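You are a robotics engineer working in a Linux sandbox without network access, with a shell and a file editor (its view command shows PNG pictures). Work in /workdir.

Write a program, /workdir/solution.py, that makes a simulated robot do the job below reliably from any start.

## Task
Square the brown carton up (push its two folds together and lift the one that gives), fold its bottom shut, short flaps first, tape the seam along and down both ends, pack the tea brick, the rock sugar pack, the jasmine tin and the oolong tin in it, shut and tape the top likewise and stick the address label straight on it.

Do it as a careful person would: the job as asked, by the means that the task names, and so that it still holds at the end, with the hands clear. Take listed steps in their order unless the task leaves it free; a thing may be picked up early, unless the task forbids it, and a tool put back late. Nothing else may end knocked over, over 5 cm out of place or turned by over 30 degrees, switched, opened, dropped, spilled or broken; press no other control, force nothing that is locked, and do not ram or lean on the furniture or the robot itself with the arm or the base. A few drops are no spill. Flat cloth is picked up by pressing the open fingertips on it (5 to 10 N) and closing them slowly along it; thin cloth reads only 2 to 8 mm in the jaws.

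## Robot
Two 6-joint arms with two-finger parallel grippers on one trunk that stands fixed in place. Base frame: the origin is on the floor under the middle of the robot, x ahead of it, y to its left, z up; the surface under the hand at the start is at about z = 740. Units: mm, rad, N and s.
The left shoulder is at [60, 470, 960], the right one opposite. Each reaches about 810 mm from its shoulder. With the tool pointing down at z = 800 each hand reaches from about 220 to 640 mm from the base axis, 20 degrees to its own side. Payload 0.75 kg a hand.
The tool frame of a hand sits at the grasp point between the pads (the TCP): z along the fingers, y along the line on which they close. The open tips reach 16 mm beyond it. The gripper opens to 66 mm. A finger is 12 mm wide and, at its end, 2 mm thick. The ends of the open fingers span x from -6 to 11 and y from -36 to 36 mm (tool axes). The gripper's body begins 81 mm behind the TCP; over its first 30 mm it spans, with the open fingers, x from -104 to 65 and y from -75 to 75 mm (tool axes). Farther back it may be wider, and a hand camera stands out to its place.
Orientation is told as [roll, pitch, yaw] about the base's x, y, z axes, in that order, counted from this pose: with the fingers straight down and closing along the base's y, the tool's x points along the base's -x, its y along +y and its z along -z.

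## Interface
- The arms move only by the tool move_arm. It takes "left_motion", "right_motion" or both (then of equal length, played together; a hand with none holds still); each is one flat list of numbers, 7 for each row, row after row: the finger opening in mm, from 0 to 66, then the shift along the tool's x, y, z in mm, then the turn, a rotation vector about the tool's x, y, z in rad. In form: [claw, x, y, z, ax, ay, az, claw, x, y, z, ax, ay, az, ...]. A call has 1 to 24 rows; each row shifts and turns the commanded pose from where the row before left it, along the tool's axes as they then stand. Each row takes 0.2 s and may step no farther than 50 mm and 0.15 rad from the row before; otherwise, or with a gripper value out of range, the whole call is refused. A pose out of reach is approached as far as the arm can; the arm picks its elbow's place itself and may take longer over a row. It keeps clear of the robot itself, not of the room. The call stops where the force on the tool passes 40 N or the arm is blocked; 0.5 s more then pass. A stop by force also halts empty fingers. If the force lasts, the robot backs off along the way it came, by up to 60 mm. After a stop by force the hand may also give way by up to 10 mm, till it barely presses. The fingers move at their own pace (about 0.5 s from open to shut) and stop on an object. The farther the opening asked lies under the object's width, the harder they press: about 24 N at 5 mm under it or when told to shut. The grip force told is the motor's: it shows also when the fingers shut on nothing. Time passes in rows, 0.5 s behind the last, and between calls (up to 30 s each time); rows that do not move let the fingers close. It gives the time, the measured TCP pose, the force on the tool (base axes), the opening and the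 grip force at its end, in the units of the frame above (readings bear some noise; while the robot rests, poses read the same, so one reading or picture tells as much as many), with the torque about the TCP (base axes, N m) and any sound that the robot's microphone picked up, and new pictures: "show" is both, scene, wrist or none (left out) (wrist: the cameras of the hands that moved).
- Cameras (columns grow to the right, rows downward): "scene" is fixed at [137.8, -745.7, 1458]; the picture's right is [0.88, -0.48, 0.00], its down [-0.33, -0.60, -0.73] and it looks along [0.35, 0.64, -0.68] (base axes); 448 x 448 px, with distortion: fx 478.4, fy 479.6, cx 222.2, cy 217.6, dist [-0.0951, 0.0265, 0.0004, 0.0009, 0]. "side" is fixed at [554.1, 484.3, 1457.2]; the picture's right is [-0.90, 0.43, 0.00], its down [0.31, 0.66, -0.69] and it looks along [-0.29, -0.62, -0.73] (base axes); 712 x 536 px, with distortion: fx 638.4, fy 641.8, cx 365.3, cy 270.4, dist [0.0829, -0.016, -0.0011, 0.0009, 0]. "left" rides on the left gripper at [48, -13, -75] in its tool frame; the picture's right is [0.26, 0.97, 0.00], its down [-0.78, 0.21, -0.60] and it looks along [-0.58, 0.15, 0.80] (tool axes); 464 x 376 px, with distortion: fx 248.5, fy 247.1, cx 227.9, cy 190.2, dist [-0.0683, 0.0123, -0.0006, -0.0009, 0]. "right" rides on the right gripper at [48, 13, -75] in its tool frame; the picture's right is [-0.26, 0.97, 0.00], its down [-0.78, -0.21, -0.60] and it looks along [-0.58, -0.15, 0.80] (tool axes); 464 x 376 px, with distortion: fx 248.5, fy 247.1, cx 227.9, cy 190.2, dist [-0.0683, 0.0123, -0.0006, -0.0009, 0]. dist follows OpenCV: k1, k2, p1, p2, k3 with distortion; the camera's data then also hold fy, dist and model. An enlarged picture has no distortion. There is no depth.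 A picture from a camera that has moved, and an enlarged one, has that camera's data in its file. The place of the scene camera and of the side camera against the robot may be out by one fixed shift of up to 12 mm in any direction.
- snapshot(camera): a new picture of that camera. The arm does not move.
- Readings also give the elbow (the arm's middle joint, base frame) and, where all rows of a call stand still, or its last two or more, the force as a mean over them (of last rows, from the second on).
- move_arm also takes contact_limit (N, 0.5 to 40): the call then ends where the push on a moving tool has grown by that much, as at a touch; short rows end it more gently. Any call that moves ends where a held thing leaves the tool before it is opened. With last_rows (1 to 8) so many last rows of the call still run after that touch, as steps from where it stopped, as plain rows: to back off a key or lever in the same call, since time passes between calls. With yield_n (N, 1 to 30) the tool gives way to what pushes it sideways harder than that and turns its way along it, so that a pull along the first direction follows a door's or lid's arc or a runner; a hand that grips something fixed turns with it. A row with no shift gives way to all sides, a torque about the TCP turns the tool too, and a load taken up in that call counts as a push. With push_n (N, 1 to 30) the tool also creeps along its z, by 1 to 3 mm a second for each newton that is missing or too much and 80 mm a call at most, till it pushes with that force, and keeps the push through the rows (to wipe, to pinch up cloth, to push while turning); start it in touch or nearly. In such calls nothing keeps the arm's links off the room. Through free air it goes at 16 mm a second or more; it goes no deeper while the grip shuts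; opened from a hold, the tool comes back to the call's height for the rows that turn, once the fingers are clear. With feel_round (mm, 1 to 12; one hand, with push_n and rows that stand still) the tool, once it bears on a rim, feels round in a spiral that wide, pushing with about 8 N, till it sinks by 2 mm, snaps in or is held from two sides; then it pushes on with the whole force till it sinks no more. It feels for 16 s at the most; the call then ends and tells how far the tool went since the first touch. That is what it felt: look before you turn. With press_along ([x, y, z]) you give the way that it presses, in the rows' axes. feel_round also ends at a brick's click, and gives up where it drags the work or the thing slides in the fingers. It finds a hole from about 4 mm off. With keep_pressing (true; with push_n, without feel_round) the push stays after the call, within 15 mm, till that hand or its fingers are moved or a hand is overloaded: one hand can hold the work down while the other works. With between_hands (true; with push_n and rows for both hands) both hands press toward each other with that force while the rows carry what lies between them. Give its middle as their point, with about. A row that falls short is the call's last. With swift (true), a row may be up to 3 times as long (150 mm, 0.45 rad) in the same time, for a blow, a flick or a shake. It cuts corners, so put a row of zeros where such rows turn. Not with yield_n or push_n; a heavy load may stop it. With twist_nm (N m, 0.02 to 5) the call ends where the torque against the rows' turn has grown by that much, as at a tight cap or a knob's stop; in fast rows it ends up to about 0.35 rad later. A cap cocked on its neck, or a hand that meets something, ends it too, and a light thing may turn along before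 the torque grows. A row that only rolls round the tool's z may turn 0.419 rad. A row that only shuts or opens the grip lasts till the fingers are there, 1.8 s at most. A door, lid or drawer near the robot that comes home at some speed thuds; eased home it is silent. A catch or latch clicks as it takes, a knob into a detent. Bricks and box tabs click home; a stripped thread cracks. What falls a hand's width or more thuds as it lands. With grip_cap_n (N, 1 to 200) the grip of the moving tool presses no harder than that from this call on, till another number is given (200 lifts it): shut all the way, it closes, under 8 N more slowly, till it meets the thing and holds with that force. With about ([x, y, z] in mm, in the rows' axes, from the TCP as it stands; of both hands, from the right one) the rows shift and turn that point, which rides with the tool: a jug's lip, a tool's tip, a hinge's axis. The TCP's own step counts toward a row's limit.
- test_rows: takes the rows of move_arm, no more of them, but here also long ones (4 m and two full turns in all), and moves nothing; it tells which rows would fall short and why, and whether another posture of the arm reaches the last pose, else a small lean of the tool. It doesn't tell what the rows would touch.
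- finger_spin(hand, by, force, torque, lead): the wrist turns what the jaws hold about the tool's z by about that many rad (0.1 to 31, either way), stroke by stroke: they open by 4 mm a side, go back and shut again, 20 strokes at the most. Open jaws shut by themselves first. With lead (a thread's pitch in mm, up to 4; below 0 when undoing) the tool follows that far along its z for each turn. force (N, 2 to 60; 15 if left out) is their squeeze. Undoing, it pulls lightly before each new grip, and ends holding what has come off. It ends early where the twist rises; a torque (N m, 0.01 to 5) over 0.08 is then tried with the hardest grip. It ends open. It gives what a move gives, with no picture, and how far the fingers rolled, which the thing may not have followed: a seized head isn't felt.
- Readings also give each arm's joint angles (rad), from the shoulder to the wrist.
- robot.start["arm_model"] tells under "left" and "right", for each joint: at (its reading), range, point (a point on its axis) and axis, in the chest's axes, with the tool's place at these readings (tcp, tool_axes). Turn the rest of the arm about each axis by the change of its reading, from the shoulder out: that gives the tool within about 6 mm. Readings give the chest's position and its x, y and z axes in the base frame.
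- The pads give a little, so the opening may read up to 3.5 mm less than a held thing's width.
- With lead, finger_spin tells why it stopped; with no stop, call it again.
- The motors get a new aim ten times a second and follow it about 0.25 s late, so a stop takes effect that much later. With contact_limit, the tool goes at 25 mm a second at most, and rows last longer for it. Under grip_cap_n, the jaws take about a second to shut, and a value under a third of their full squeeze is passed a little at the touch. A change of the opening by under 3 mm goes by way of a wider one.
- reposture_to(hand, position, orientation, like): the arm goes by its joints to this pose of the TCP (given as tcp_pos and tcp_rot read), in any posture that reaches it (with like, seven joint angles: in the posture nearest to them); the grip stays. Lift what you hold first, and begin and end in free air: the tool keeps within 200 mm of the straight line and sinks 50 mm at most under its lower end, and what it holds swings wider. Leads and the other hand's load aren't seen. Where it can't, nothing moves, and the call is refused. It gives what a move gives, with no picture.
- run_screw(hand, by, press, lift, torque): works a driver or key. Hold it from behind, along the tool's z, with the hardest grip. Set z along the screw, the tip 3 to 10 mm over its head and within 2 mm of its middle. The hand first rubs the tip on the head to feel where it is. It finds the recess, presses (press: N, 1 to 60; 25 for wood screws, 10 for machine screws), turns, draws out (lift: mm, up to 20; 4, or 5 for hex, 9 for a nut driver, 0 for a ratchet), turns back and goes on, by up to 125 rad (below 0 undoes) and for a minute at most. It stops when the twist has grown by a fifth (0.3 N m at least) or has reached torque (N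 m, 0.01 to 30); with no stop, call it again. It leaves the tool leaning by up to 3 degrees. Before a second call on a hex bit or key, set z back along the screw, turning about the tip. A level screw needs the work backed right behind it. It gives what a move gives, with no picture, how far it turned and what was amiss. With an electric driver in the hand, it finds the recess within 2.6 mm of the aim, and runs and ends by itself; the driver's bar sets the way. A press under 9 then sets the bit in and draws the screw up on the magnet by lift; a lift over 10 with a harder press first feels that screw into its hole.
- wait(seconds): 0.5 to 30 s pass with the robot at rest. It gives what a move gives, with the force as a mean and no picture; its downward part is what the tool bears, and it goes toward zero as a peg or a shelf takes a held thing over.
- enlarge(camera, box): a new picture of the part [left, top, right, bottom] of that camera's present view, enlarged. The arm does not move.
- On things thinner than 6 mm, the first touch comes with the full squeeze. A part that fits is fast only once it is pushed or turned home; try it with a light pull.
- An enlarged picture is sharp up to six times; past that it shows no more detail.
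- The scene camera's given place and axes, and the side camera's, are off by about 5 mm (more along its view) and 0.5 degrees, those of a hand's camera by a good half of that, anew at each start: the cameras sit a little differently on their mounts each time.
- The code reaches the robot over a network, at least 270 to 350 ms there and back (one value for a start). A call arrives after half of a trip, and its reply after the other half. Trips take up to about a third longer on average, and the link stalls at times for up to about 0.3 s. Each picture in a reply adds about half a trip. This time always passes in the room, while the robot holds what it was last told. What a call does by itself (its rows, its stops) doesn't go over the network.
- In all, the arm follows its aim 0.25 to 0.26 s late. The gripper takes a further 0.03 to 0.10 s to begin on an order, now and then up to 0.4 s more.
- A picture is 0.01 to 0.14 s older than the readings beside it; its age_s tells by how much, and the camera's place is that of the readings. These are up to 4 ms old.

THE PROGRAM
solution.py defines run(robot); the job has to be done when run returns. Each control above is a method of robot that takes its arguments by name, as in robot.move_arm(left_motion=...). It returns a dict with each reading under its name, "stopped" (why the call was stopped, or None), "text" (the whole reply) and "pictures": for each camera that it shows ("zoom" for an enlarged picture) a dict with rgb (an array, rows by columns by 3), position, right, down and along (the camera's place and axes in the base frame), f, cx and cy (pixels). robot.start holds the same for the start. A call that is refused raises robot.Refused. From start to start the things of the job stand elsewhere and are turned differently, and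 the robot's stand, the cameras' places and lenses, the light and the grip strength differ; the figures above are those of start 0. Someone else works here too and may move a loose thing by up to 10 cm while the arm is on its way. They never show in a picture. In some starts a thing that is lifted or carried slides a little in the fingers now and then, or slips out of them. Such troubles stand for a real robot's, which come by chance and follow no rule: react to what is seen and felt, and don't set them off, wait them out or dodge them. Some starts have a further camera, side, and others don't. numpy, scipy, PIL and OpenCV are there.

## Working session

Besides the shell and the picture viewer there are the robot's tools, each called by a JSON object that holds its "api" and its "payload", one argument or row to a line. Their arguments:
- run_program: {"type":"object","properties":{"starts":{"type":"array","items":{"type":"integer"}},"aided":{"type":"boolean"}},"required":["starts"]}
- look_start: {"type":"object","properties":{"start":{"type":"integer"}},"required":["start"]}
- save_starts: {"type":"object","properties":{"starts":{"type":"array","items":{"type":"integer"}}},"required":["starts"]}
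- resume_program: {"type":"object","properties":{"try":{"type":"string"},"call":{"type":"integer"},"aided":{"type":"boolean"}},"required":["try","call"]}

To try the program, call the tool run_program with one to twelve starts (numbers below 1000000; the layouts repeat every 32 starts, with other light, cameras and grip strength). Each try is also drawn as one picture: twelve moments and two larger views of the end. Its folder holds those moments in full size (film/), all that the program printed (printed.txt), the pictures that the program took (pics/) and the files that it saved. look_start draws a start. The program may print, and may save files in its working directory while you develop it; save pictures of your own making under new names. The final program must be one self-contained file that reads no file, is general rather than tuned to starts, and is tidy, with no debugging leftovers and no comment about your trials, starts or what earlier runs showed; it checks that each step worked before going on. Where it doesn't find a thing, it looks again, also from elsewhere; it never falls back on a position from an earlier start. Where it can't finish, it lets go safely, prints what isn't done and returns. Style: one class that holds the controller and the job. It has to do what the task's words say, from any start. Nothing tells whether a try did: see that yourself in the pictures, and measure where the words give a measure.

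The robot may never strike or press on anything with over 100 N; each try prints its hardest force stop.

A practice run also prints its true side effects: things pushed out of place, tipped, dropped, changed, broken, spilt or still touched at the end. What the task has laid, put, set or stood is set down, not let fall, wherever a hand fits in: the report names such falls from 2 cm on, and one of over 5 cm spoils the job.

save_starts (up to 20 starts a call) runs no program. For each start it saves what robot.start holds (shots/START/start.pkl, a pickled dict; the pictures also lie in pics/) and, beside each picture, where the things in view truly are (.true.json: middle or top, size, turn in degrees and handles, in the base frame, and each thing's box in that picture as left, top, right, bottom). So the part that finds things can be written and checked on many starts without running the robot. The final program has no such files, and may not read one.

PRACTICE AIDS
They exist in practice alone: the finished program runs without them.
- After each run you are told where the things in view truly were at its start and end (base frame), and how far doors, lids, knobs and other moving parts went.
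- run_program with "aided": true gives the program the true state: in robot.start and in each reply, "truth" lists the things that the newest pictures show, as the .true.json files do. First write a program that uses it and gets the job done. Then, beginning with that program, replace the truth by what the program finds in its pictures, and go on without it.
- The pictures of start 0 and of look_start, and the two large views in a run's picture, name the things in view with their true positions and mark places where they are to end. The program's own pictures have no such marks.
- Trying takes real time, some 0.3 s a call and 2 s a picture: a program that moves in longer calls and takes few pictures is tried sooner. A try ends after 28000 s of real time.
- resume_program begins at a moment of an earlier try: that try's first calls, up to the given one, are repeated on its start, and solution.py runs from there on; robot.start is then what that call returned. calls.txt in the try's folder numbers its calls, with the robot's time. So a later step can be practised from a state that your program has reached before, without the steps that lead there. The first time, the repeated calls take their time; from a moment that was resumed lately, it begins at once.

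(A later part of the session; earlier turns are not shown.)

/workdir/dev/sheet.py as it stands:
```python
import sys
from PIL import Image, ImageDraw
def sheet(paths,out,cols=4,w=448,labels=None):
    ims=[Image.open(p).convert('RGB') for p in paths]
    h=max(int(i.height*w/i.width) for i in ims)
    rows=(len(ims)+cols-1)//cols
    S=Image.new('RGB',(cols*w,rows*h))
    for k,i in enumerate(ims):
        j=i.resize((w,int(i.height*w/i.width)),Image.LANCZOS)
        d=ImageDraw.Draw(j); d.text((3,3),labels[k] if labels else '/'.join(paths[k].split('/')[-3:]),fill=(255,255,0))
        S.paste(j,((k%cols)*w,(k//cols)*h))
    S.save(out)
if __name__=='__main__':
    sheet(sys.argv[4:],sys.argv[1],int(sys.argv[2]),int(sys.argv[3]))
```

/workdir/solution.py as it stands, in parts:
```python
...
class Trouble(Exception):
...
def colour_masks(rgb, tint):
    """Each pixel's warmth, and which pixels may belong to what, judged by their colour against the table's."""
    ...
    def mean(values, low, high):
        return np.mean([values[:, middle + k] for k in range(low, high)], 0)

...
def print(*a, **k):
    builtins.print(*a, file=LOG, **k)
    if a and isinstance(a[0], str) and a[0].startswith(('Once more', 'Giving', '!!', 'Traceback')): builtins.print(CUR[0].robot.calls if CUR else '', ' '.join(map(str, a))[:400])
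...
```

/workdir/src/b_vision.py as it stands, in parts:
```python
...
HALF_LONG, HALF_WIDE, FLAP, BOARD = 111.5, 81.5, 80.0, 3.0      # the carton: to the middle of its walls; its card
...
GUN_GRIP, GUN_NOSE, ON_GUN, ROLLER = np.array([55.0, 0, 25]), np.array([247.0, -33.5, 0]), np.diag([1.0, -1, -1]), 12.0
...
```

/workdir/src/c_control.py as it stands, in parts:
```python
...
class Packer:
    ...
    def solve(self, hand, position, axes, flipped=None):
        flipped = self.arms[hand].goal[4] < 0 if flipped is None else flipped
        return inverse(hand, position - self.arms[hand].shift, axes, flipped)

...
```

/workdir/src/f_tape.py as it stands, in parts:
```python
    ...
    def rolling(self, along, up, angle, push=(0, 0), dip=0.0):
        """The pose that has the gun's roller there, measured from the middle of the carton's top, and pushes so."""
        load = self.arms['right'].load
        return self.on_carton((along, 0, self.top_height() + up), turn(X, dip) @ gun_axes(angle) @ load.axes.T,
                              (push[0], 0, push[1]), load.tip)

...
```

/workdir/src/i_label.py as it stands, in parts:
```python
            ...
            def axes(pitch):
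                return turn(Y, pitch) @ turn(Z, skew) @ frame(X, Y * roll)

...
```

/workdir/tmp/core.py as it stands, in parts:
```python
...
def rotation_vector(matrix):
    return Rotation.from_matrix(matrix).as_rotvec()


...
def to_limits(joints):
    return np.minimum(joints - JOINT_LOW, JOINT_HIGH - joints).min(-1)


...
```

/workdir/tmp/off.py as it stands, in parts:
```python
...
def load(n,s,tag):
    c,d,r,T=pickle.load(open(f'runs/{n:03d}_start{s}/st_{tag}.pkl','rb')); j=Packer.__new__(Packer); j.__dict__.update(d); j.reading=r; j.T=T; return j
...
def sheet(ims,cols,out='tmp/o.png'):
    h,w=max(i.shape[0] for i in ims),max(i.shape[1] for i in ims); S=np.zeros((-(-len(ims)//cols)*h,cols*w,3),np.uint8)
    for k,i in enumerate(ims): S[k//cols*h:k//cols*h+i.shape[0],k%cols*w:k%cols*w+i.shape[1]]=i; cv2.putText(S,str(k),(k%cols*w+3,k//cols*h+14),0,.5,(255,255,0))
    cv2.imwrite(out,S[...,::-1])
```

View /workdir/tmp/o.png

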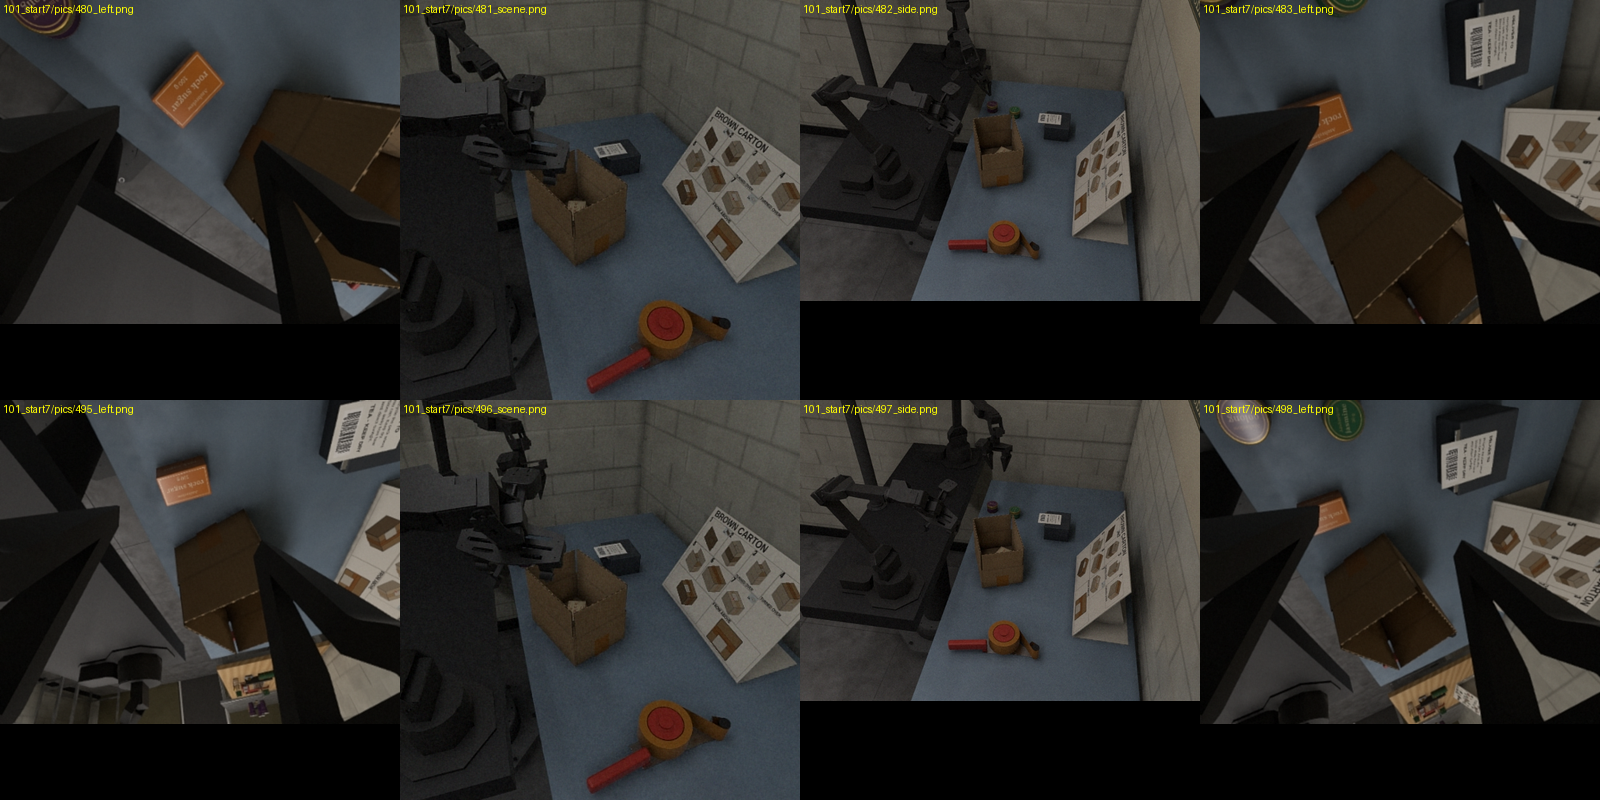

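```bash
cd /workdir; ls runs | sed 's/_start.*//' | uniq -c | awk '$1>1'; for d in runs/057* runs/058*; do ls -l --time-style=full-iso $d/solution.py $d/*.pkl 2>/dev/null| awk '{print $7,$9}'; done; cat tmp/off.py; nproc; free -g | head -2
```

```text
      3 056
      2 058
      3 059
      2 060
      3 068
      2 069
      2 101
12:14:12.902499959 runs/057_start6/cal.pkl
12:14:10.148806443 runs/057_start6/data.pkl
12:09:11.036849859 runs/057_start6/solution.py
12:14:12.887839845 runs/057_start6/state.pkl
12:20:10.310483908 runs/058_start14/cal.pkl
12:20:07.689437879 runs/058_start14/data.pkl
12:15:11.490617108 runs/058_start14/solution.py
12:20:10.296299127 runs/058_start14/state.pkl
12:20:08.262484000 runs/058_start16/cal.pkl
12:20:05.946484104 runs/058_start16/data.pkl
12:15:08.357474067 runs/058_start16/solution.py
12:20:08.244843718 runs/058_start16/state.pkl
import sys,time,pickle,json,glob,os; sys.path.insert(0,'tmp')
os.system('cat src/[a-x]_*.py > tmp/core.py')
from core import *
np.set_printoptions(precision=1,suppress=True,linewidth=200)
def load(n,s,tag):
    c,d,r,T=pickle.load(open(f'runs/{n:03d}_start{s}/st_{tag}.pkl','rb')); j=Packer.__new__(Packer); j.__dict__.update(d); j.reading=r; j.T=T; return j
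def draw(v,shapes=(),z=1.0,gain=1.3):
    im=cv2.resize((v.rgb*gain).clip(0,255).astype(np.uint8),None,fx=z,fy=z,interpolation=cv2.INTER_CUBIC)
    for parts in shapes:
        for p in outline(v,parts)[1]: cv2.circle(im,tuple(((p+.5)*z*8-4).astype(int)),6,(0,255,0),-1,shift=3)
    return im
def sheet(ims,cols,out='tmp/o.png'):
    h,w=max(i.shape[0] for i in ims),max(i.shape[1] for i in ims); S=np.zeros((-(-len(ims)//cols)*h,cols*w,3),np.uint8)
    for k,i in enumerate(ims): S[k//cols*h:k//cols*h+i.shape[0],k%cols*w:k%cols*w+i.shape[1]]=i; cv2.putText(S,str(k),(k%cols*w+3,k//cols*h+14),0,.5,(255,255,0))
    cv2.imwrite(out,S[...,::-1])
2
               total        used        free      shared  buff/cache   available
Mem:               3           0           3           0           0           3
```

```bash
cd /workdir; for d in runs/059* runs/068*; do ls -l --time-style=full-iso $d/solution.py $d/*.pkl 2>/dev/null| awk '{print $7,$9}'; done; cat runs/101_start7/pics/480_left.json; cat > tmp/v1.py <<'E'
from off import *
from PIL import Image
j=load(101,7,'7')
def pic(f,cam):
    d=json.load(open(f+'.json')); d['rgb']=np.array(Image.open(f+'.png').convert('RGB')); return d
for n,pt in (('480_left',(190,105)),('495_left',(210,95)),('498_left',(140,125))):
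    d=pic('runs/101_start7/pics/'+n,'left')
    w,m=colour_masks(d['rgb'],np.median(j.cameras['left'].tints,0))
    ys,xs=slice(pt[1]-14,pt[1]+14),slice(pt[0]+10,pt[0]+40)
    print(n,np.median(j.cameras['left'].tints,0),[(k,round(v[ys,xs].mean(),2)) for k,v in m.items() if v[ys,xs].mean()>0.05],np.percentile(w[ys,xs],(10,50,90)).round(2))
    ims=[d['rgb'],np.dstack([m['rock sugar pack']*255]*3).astype(np.uint8),np.dstack([(w*128).clip(0,255)]*3).astype(np.uint8)]
    globals().setdefault('A',[]).extend(ims)
sheet(A,3)
E
OMP_NUM_THREADS=1 python3 tmp/v1.py
```

```text
12:45:03.675582951 runs/059_start22/solution.py
12:46:46.522412224 runs/059_start22/st_cal.pkl
12:45:01.461518637 runs/059_start26/solution.py
12:46:37.786412616 runs/059_start26/st_cal.pkl
12:45:01.255154403 runs/059_start7/solution.py
12:46:50.458412047 runs/059_start7/st_cal.pkl
13:43:27.125733040 runs/068_start14/solution.py
13:43:26.641525115 runs/068_start20/solution.py
13:43:26.910117631 runs/068_start7/solution.py
{"position": [309.0, 79.0, 1033.5], "right": [0.709, -0.6651, 0.2344], "down": [-0.7008, -0.6276, 0.3392], "along": [-0.0785, -0.4048, -0.911], "f": 248.5, "cx": 227.9, "cy": 190.2, "fy": 247.1, "dist": [-0.0683, 0.0123, -0.0006, -0.0009, 0], "model": "radial", "age_s": 0.114}480_left [-0.2  0.  94. ] [('coloured', np.float64(1.0)), ('card', np.float64(0.26)), ('not pink', np.float64(1.0)), ('rock sugar pack', np.float64(0.7))] [1.  1.4 1.7]
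495_left [-0.2  0.  94. ] [('table', np.float64(0.15)), ('coloured', np.float64(0.8)), ('card', np.float64(0.22)), ('not pink', np.float64(1.0)), ('rock sugar pack', np.float64(0.51))] [0.  1.2 1.5]
498_left [-0.2  0.  94. ] [('table', np.float64(0.26)), ('coloured', np.float64(0.7)), ('dark', np.float64(0.05)), ('card', np.float64(0.25)), ('not pink', np.float64(1.0)), ('rock sugar pack', np.float64(0.35))] [0.  1.1 1.3]
```

View /workdir/tmp/o.png

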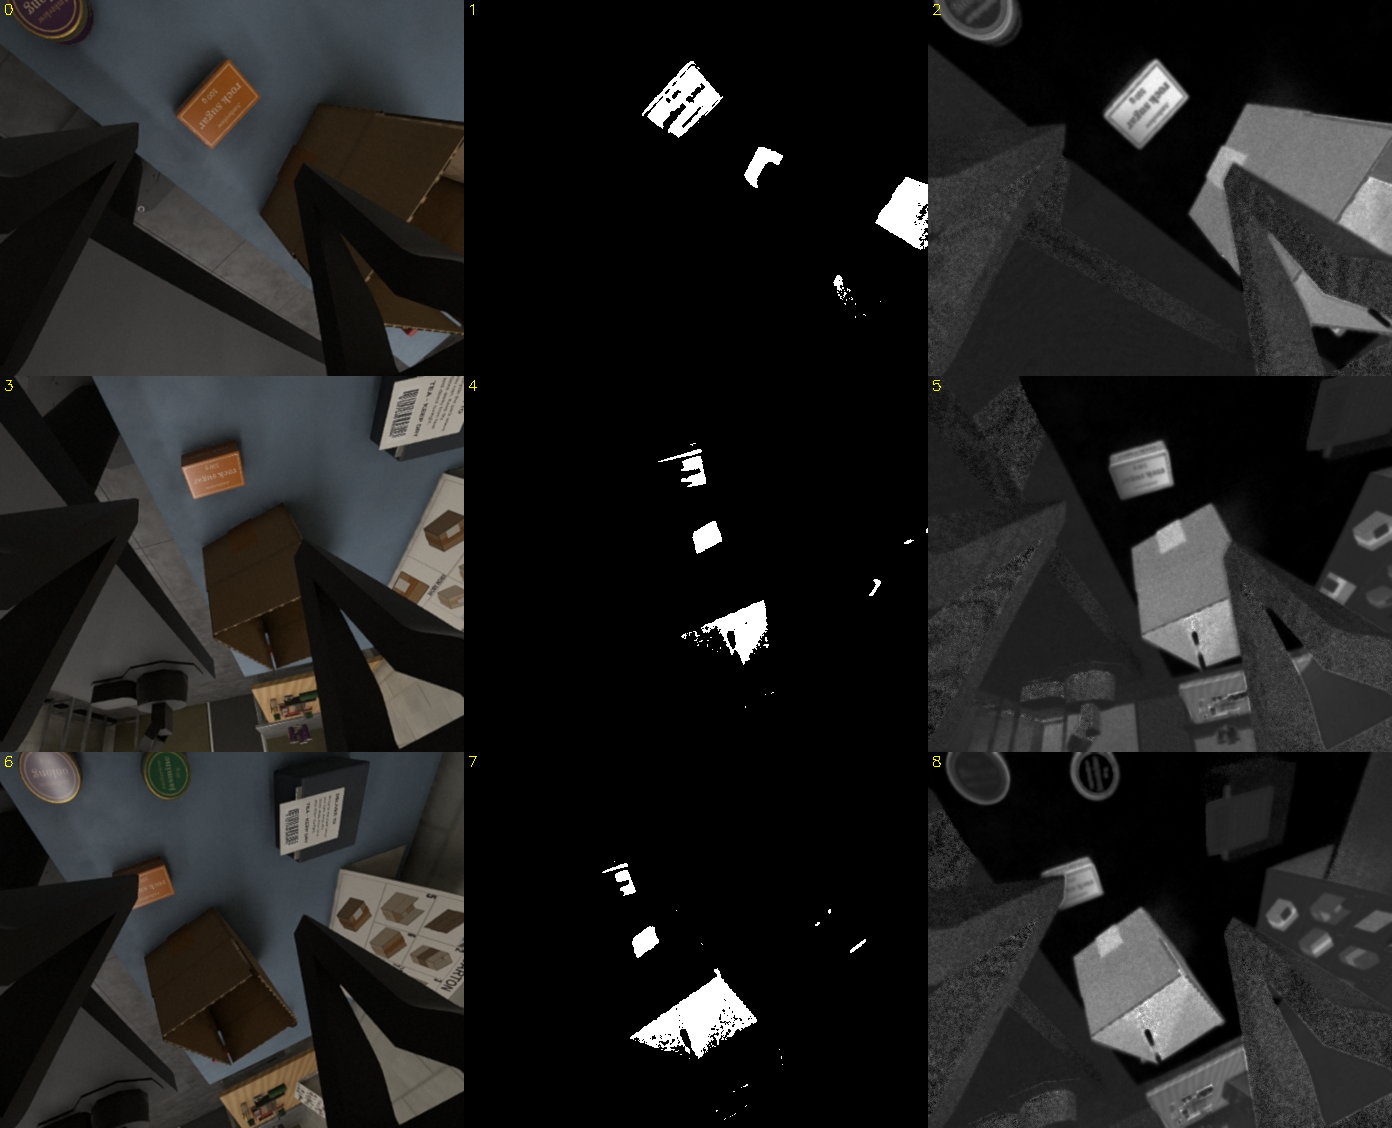

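```bash
cd /workdir; cat > tmp/v2.py <<'E'
from off import *
np.set_printoptions(precision=2)
j=load(101,14,'fail')
print(j.places['carton'], j.arms['right'].offset, j.arms['right'].shift, j.arms['right'].load.origin, np.degrees(rotation_vector(j.arms['right'].load.axes@ON_GUN.T)))
end=HALF_LONG+1.5; wall=end+12
for P in (j.places['carton'],np.array([439.3,-222.7,114.6]),np.array([400,-170,110.])):
  j.places['carton']=P; print(P)
  for a,u,p in ((-wall-40,-40,232),(-wall,-48,232),(-wall,-4,230),(-109,12,205),(-100,12,190),(-80,12,182),(-45,12,180),(-10,12,178),(40,12,175),(108,12,168),(126,9,150),(131,-3,115),(130,-20,100),(125,-50,102),(end+90,-20,135),(end+100,60,150)):
    pose=j.rolling(a,u,p); q,s=j.solve('right',*pose[:2]); print(a,u,p,q-j.arms['right'].offset,round(s),round(to_limits(q-j.arms['right'].offset),2))
E
OMP_NUM_THREADS=1 python3 tmp/v2.py
```

```text
[ 405.62 -155.51  111.25] [ 0.01  0.    0.01 -0.05 -0.09  0.03] [-19.31  -3.11   2.9 ] [-52.35  -1.02  -7.55] [  0.   -31.48   0.99]
[ 405.62 -155.51  111.25]
-165.0 -40 232 [-0.35  0.33  1.92 -1.53 -0.95  1.9 ] 213 0.88
-125.0 -48 232 [-0.26  0.28  2.03 -1.43 -0.89  1.82] 239 0.94
-125.0 -4 230 [-0.25  0.16  1.99 -1.55 -0.86  1.99] 229 0.97
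-109 12 205 [ 0.04 -0.13  1.97 -2.01 -0.48  2.3 ] 225 0.76
-100 12 190 [ 0.29 -0.21  1.94 -2.72 -0.3   2.87] 218 0.18
-80 12 182 [ 0.5  -0.2   1.91  2.93 -0.33 -2.84] 210 0.12
-45 12 180 [ 0.64 -0.17  1.87  2.64 -0.4  -2.54] 202 0.41
-10 12 178 [ 0.78 -0.12  1.82  2.46 -0.5  -2.34] 190 0.59
40 12 175 [ 0.95 -0.02  1.7   2.32 -0.65 -2.2 ] 164 0.73
108 12 168 [ 1.16  0.2   1.41  2.23 -0.9  -2.17] 110 0.83
126 9 150 [ 1.3   0.52  1.01  2.11 -1.2  -2.38] 51 0.63
131 -3 115 [ 1.44  1.18  0.22  1.83 -1.53 -2.96] -22 0.04
130 -20 100 [ 1.46  1.32  0.22  1.7  -1.55 -3.05] -39 -0.1
125 -50 102 [ 1.45  1.35  0.22  1.72 -1.54 -2.99] -32 -0.13
203.0 -20 135 [ 1.44  1.09  0.22  2.   -1.5  -2.74] -39 0.13
213.0 60 150 [ 1.39  0.89  0.22  2.14 -1.49 -2.72] -37 0.18
[ 439.3 -222.7  114.6]
-165.0 -40 232 [-0.44  0.54  1.55 -1.69 -1.09  2.06] 134 0.68
-125.0 -48 232 [-0.38  0.47  1.7  -1.62 -1.03  1.98] 165 0.75
-125.0 -4 230 [-0.37  0.37  1.67 -1.7  -1.02  2.1 ] 158 0.81
-109 12 205 [-0.16  0.04  1.77 -1.97 -0.71  2.16] 179 0.9
-100 12 190 [ 0.04 -0.1   1.83 -2.29 -0.49  2.32] 192 0.73
-80 12 182 [ 0.22 -0.16  1.86 -2.67 -0.36  2.64] 199 0.39
-45 12 180 [ 0.36 -0.17  1.88 -2.99 -0.32  2.98] 203 0.06
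-10 12 178 [ 0.51 -0.17  1.87  2.93 -0.33 -2.93] 201 0.12
40 12 175 [ 0.72 -0.13  1.82  2.56 -0.44 -2.53] 191 0.5
108 12 168 [ 0.99  0.02  1.66  2.28 -0.69 -2.28] 157 0.78
126 9 150 [ 1.2   0.25  1.43  2.08 -0.99 -2.32] 114 0.73
131 -3 115 [ 1.38  0.73  1.07  1.81 -1.34 -2.59] 58 0.46
130 -20 100 [ 1.41  0.95  0.95  1.69 -1.42 -2.7 ] 43 0.27
125 -50 102 [ 1.41  0.96  1.01  1.7  -1.4  -2.6 ] 51 0.26
203.0 -20 135 [ 1.39  0.71  0.91  1.99 -1.28 -2.49] 39 0.51
213.0 60 150 [ 1.33  0.52  0.84  2.16 -1.26 -2.56] 31 0.5
[ 400. -170.  110.]
-165.0 -40 232 [-0.4   0.3   1.96 -1.54 -0.97  1.88] 222 0.86
-125.0 -48 232 [-0.31  0.26  2.07 -1.44 -0.91  1.8 ] 249 0.92
-125.0 -4 230 [-0.3   0.13  2.03 -1.55 -0.88  1.97] 239 0.95
-109 12 205 [-0.01 -0.17  2.01 -2.   -0.49  2.28] 235 0.78
-100 12 190 [ 0.26 -0.25  1.99 -2.7  -0.31  2.85] 228 0.21
-80 12 182 [ 0.48 -0.25  1.95  2.93 -0.33 -2.84] 221 0.12
-45 12 180 [ 0.63 -0.22  1.92  2.63 -0.4  -2.53] 213 0.42
-10 12 178 [ 0.77 -0.17  1.86  2.45 -0.5  -2.32] 200 0.61
40 12 175 [ 0.95 -0.06  1.75  2.3  -0.66 -2.17] 174 0.75
108 12 168 [ 1.16  0.17  1.47  2.21 -0.91 -2.14] 119 0.84
126 9 150 [ 1.3   0.48  1.08  2.1  -1.21 -2.35] 59 0.62
131 -3 115 [ 1.43  1.18  0.22  1.83 -1.55 -2.96] -14 0.04
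130 -20 100 [ 1.45  1.32  0.22  1.7  -1.57 -3.05] -32 -0.1
125 -50 102 [ 1.45  1.35  0.22  1.72 -1.56 -2.99] -24 -0.13
203.0 -20 135 [ 1.44  1.09  0.22  2.   -1.52 -2.74] -32 0.13
213.0 60 150 [ 1.39  0.89  0.22  2.13 -1.51 -2.71] -30 0.18
```

```bash
cd /workdir; cat > tmp/v3.py <<'E'
from off import *
for n,s,t in ((101,14,'fail'),(101,7,'5')):
    j=load(n,s,t); print({k:v for k,v in j.reading.items() if 'force' in k or 'gap' in k})
E
python3 tmp/v3.py; grep -l "" runs/09[1-9]*/st_*.pkl | head -20; ls runs/101_start14/pics | grep right.png | tail -12 | tr '\n' ' '; ls runs/101_start14/film; cat tmp/dry.py; python3 - <<'E'
import json,glob
for s in range(32):
    T={}
    for f in glob.glob(f'/workdir/shots/{s}/pics/*.true.json')+glob.glob(f'/workdir/shots/{s}/*.true.json'):
        d=json.load(open(f)); 
        for t in (d if isinstance(d,list) else d.get('things',[])): T[t['name']]=t
    g=T.get('red tape gun'); print(s, g and (g['handles'],g['yaw']),end='; ')
E
```

```text
{'left_force': [0.3, -1.4, 14.8], 'left_finger_gap': 51.8, 'left_grasp_force': 0.1, 'right_force': [1.2, -1.4, -2.0], 'right_finger_gap': 21.8, 'right_grasp_force': 20.1}
{'left_force': [3.6, -3.0, 1.1], 'left_finger_gap': 65.9, 'left_grasp_force': 0.1, 'right_force': [2.1, 0.5, 1.1], 'right_finger_gap': 65.9, 'right_grasp_force': 0.1}
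runs/091_start20/st_pressed2.pkl
runs/091_start20/st_taped2.pkl
runs/094_start20/st_pressed2.pkl
runs/095_start20/st_taped2.pkl
runs/096_start20/st_label.pkl
runs/097_start20/st_taped2.pkl
runs/099_start20/st_laid.pkl
runs/099_start20/st_over.pkl
runs/099_start20/st_taped2.pkl
189_right.png 192_right.png 198_right.png 204_right.png 210_right.png 222_right.png 235_right.png 241_right.png 252_right.png 259_right.png 270_right.png 280_right.png 00_0s.png
01_20s.png
02_62s.png
03_87s.png
04_136s.png
05_164s.png
06_238s.png
07_283s.png
08_382s.png
09_420s.png
10_500s.png
11_528s.png
from off import *
import traceback
LAY2=pickle.load(open('tmp/lay2.pkl','rb'))
class Null:
    def __getattr__(s,k): return lambda *a,**k:None
class Dry(Packer):
    def __init__(s,n):
        s.arms={h:SimpleNamespace(offset=np.zeros(6),shift=np.zeros(3),gap=WIDE,load=EMPTY,goal=PARKED[h],trim=np.zeros(6),force=np.zeros(3),ordered=PARKED[h]) for h in HANDS}
        s.places,s.obstacles,s.sounds={}, {}, []; s.robot=Null(); s.fixed=['scene']
        s.carton=SimpleNamespace(lying=True,sealed=False,shear=0.0,flaps=[0]*4); s.random=np.random.default_rng(0)
        P,s.edge=LAY2[n]; s.note_flat(P['carton'])
        for k in P:
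            if k!='carton': s.note(k,P[k])
        s.home=dict(s.places); s.worst={}; s.stage=''; s.held=set(); s.log=[]; s.setup()
    def setup(s): pass
    def told_joints(s,h): return s.arms[h].goal
    def order(s,h,q,f): return q
    def play(s,tracks,**o):
        for h,t in tracks.items():
            a=s.arms[h]; Q=np.vstack([np.linspace(p,q,3)[1:] for p,q in zip([a.ordered]+list(t[:-1]),t)]); a.ordered=t[-1]
            c,r=s.spheres(h,Q); fn=sys._getframe(); names=[]
            while fn: names.append(fn.f_code.co_name); fn=fn.f_back
            st=[n for n in names if n not in('play','move','go','shift','grip','park','touch_down','grasp','look_at','look_from')]
            st=st[0] if st[0]!='travel' else 'travel/'+st[1]
            for k,b in list(s.obstacles.items())+[('body',ROBOT_BODY)]:
                if k!='carton' and k not in s.held:
                    d=min((distance_to(x,c)-r).min() for x in b); key=(st,h[0],k); s.worst[key]=min(s.worst.get(key,99),d)
            key=(st,h[0],'joint'); s.worst[key]=min(s.worst.get(key,99),(joint_room(Q).min()+.1)*100)
            key=(st,h[0],'reach'); s.worst[key]=min(s.worst.get(key,99),(UPPER_ARM+FOREARM-np.linalg.norm(forward(h,Q)[3]-SHOULDER[h],axis=1)).min())
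            key=(st,h[0],'base'); s.worst[key]=min(s.worst.get(key,99),np.linalg.norm((forward(h,Q)[3]-SHOULDER[h])[:,:2],axis=1).min()-175)
        (c,r),(c2,r2)=[s.spheres(h,s.arms[h].goal) for h in HANDS]; key=(st,'','arms'); s.worst[key]=min(s.worst.get(key,99),(cdist(c,c2)-r[:,None]-r2).min())
    def settle(s,*a,**k): pass
    def opening(s,h): return 3
    def touch_down(s,h,pose,f): s.go(h,pose); return 0
    def see_flat(s): s.park(); return s.places['carton']
    def see_carton(s,hands=HANDS,**k):
        if hands: s.park(*hands)
    def why(s,h,poses,gap=None,flipped=None):
        for p in poses:
            q,sl=s.solve(h,p[0],p[1],flipped); c,r=s.spheres(h,q,gap)
            D={k:min((distance_to(x,c)-r).min() for x in b) for k,b in list(s.obstacles.items())+[('body',ROBOT_BODY)]}; D['table']=(c[:,2]-r).min()-TABLE
            c2,r2=s.spheres(OTHER[h],s.arms[OTHER[h]].goal); D['other']=(cdist(c,c2)-r[:,None]-r2).min()
            print(p[0].round(),q.round(2).tolist(),'slack %.0f jr %.2f base %.0f'%(sl,joint_room(q),np.linalg.norm((forward(h,q)[3]-SHOULDER[h])[:2])),{k:round(v) for k,v in D.items() if v<25})
    def rep(s,*a): pass
    def tr(s,*a): pass
    def show(s,lim=8): return '; '.join('%s %s %s %.0f'%(*k,v) for k,v in s.worst.items() if v<lim)
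def each(f,starts=range(32),lim=8,cls=Dry):
    from multiprocessing import Pool
    global _one
    def _one(n):
        j=cls(n); t=time.time(); e=''
        try: e=f(j) or ''
        except Trouble as x: e='!! %s @%s'%(x,[fr.name for fr in traceback.extract_tb(x.__traceback__)][2:5])
        return '%d %s | %s'%(n,e,j.show(lim))
    _one.__qualname__='_one'
    with Pool(2) as p:
        for r in p.imap(_one,starts): print(r)
0 None; 1 None; 2 None; 3 None; 4 None; 5 None; 6 None; 7 None; 8 None; 9 None; 10 None; 11 None; 12 None; 13 None; 14 None; 15 None; 16 None; 17 None; 18 None; 19 None; 20 None; 21 None; 22 None; 23 None; 24 None; 25 None; 26 None; 27 None; 28 None; 29 None; 30 None; 31 None; 
```

```bash
cd /workdir; python3 - <<'E'
import pickle,numpy as np
L=pickle.load(open('tmp/lay2.pkl','rb'))
for s in range(32):
    P,e=L[s]; print(s,np.round(P['tape gun']).astype(int),np.round(P['board']).astype(int),e,end=' | ' if s%2==0 else '\n')
E
python3 dev/sheet.py tmp/o.png 4 380 runs/101_start14/pics/{192,198,204,210,222}_right.png runs/101_start14/film/{08_382s,09_420s,11_528s}.png
```

```text
0 [ 329 -668   15] [ 575 -298   -1] 190.0 | 1 [ 339 -539    7] [ 643 -139    7] 220.0
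2 [ 506 -562   -6] [ 727 -159  -12] 290.0 | 3 [ 473 -510   32] [ 763 -211   -5] 290.0
4 [ 402 -535    9] [ 702 -315   -2] 240.0 | 5 [ 467 -563   29] [ 727 -251   -1] 245.0
6 [ 404 -630   10] [ 763 -307    0] 280.0 | 7 [ 362 -623   11] [ 717 -301    0] 240.0
8 [ 374 -616   24] [ 662 -312   -4] 235.0 | 9 [ 392 -624   17] [ 675 -310   -1] 235.0
10 [ 336 -526    6] [ 706 -339    6] 240.0 | 11 [ 366 -592   -6] [ 634 -269   13] 240.0
12 [ 445 -574   31] [ 627 -114    0] 240.0 | 13 [ 468 -527   20] [683 -86  -1] 270.0
14 [ 357 -629    9] [ 715 -313    1] 235.0 | 15 [ 362 -575   10] [ 720 -236   -2] 240.0
16 [ 439 -536    0] [ 742 -111   -3] 275.0 | 17 [ 413 -621   10] [ 769 -303    0] 290.0
18 [ 419 -509   -4] [ 727 -193    4] 285.0 | 19 [ 361 -521   11] [ 713 -201    0] 240.0
20 [ 417 -582  349] [ 706 -269    4] 230.0 | 21 [ 406 -489   -2] [ 750 -134   -1] 285.0
22 [ 399 -520   -6] [ 669 -187   -5] 210.0 | 23 [ 360 -622   10] [ 719 -297    0] 235.0
24 [ 356 -578   10] [ 715 -250    0] 230.0 | 25 [ 407 -547    7] [ 695 -187   -2] 290.0
26 [ 355 -642    5] [ 658 -443    9] 235.0 | 27 [ 348 -610    1] [ 651 -296   -6] 240.0
28 [ 407 -563   30] [ 712 -214   -3] 235.0 | 29 [ 384 -584   17] [ 668 -223   -1] 245.0
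30 [ 432 -483   11] [ 699 -119   -2] 240.0 | 31 [ 393 -427    2] [ 687 -206   -2] 250.0
```

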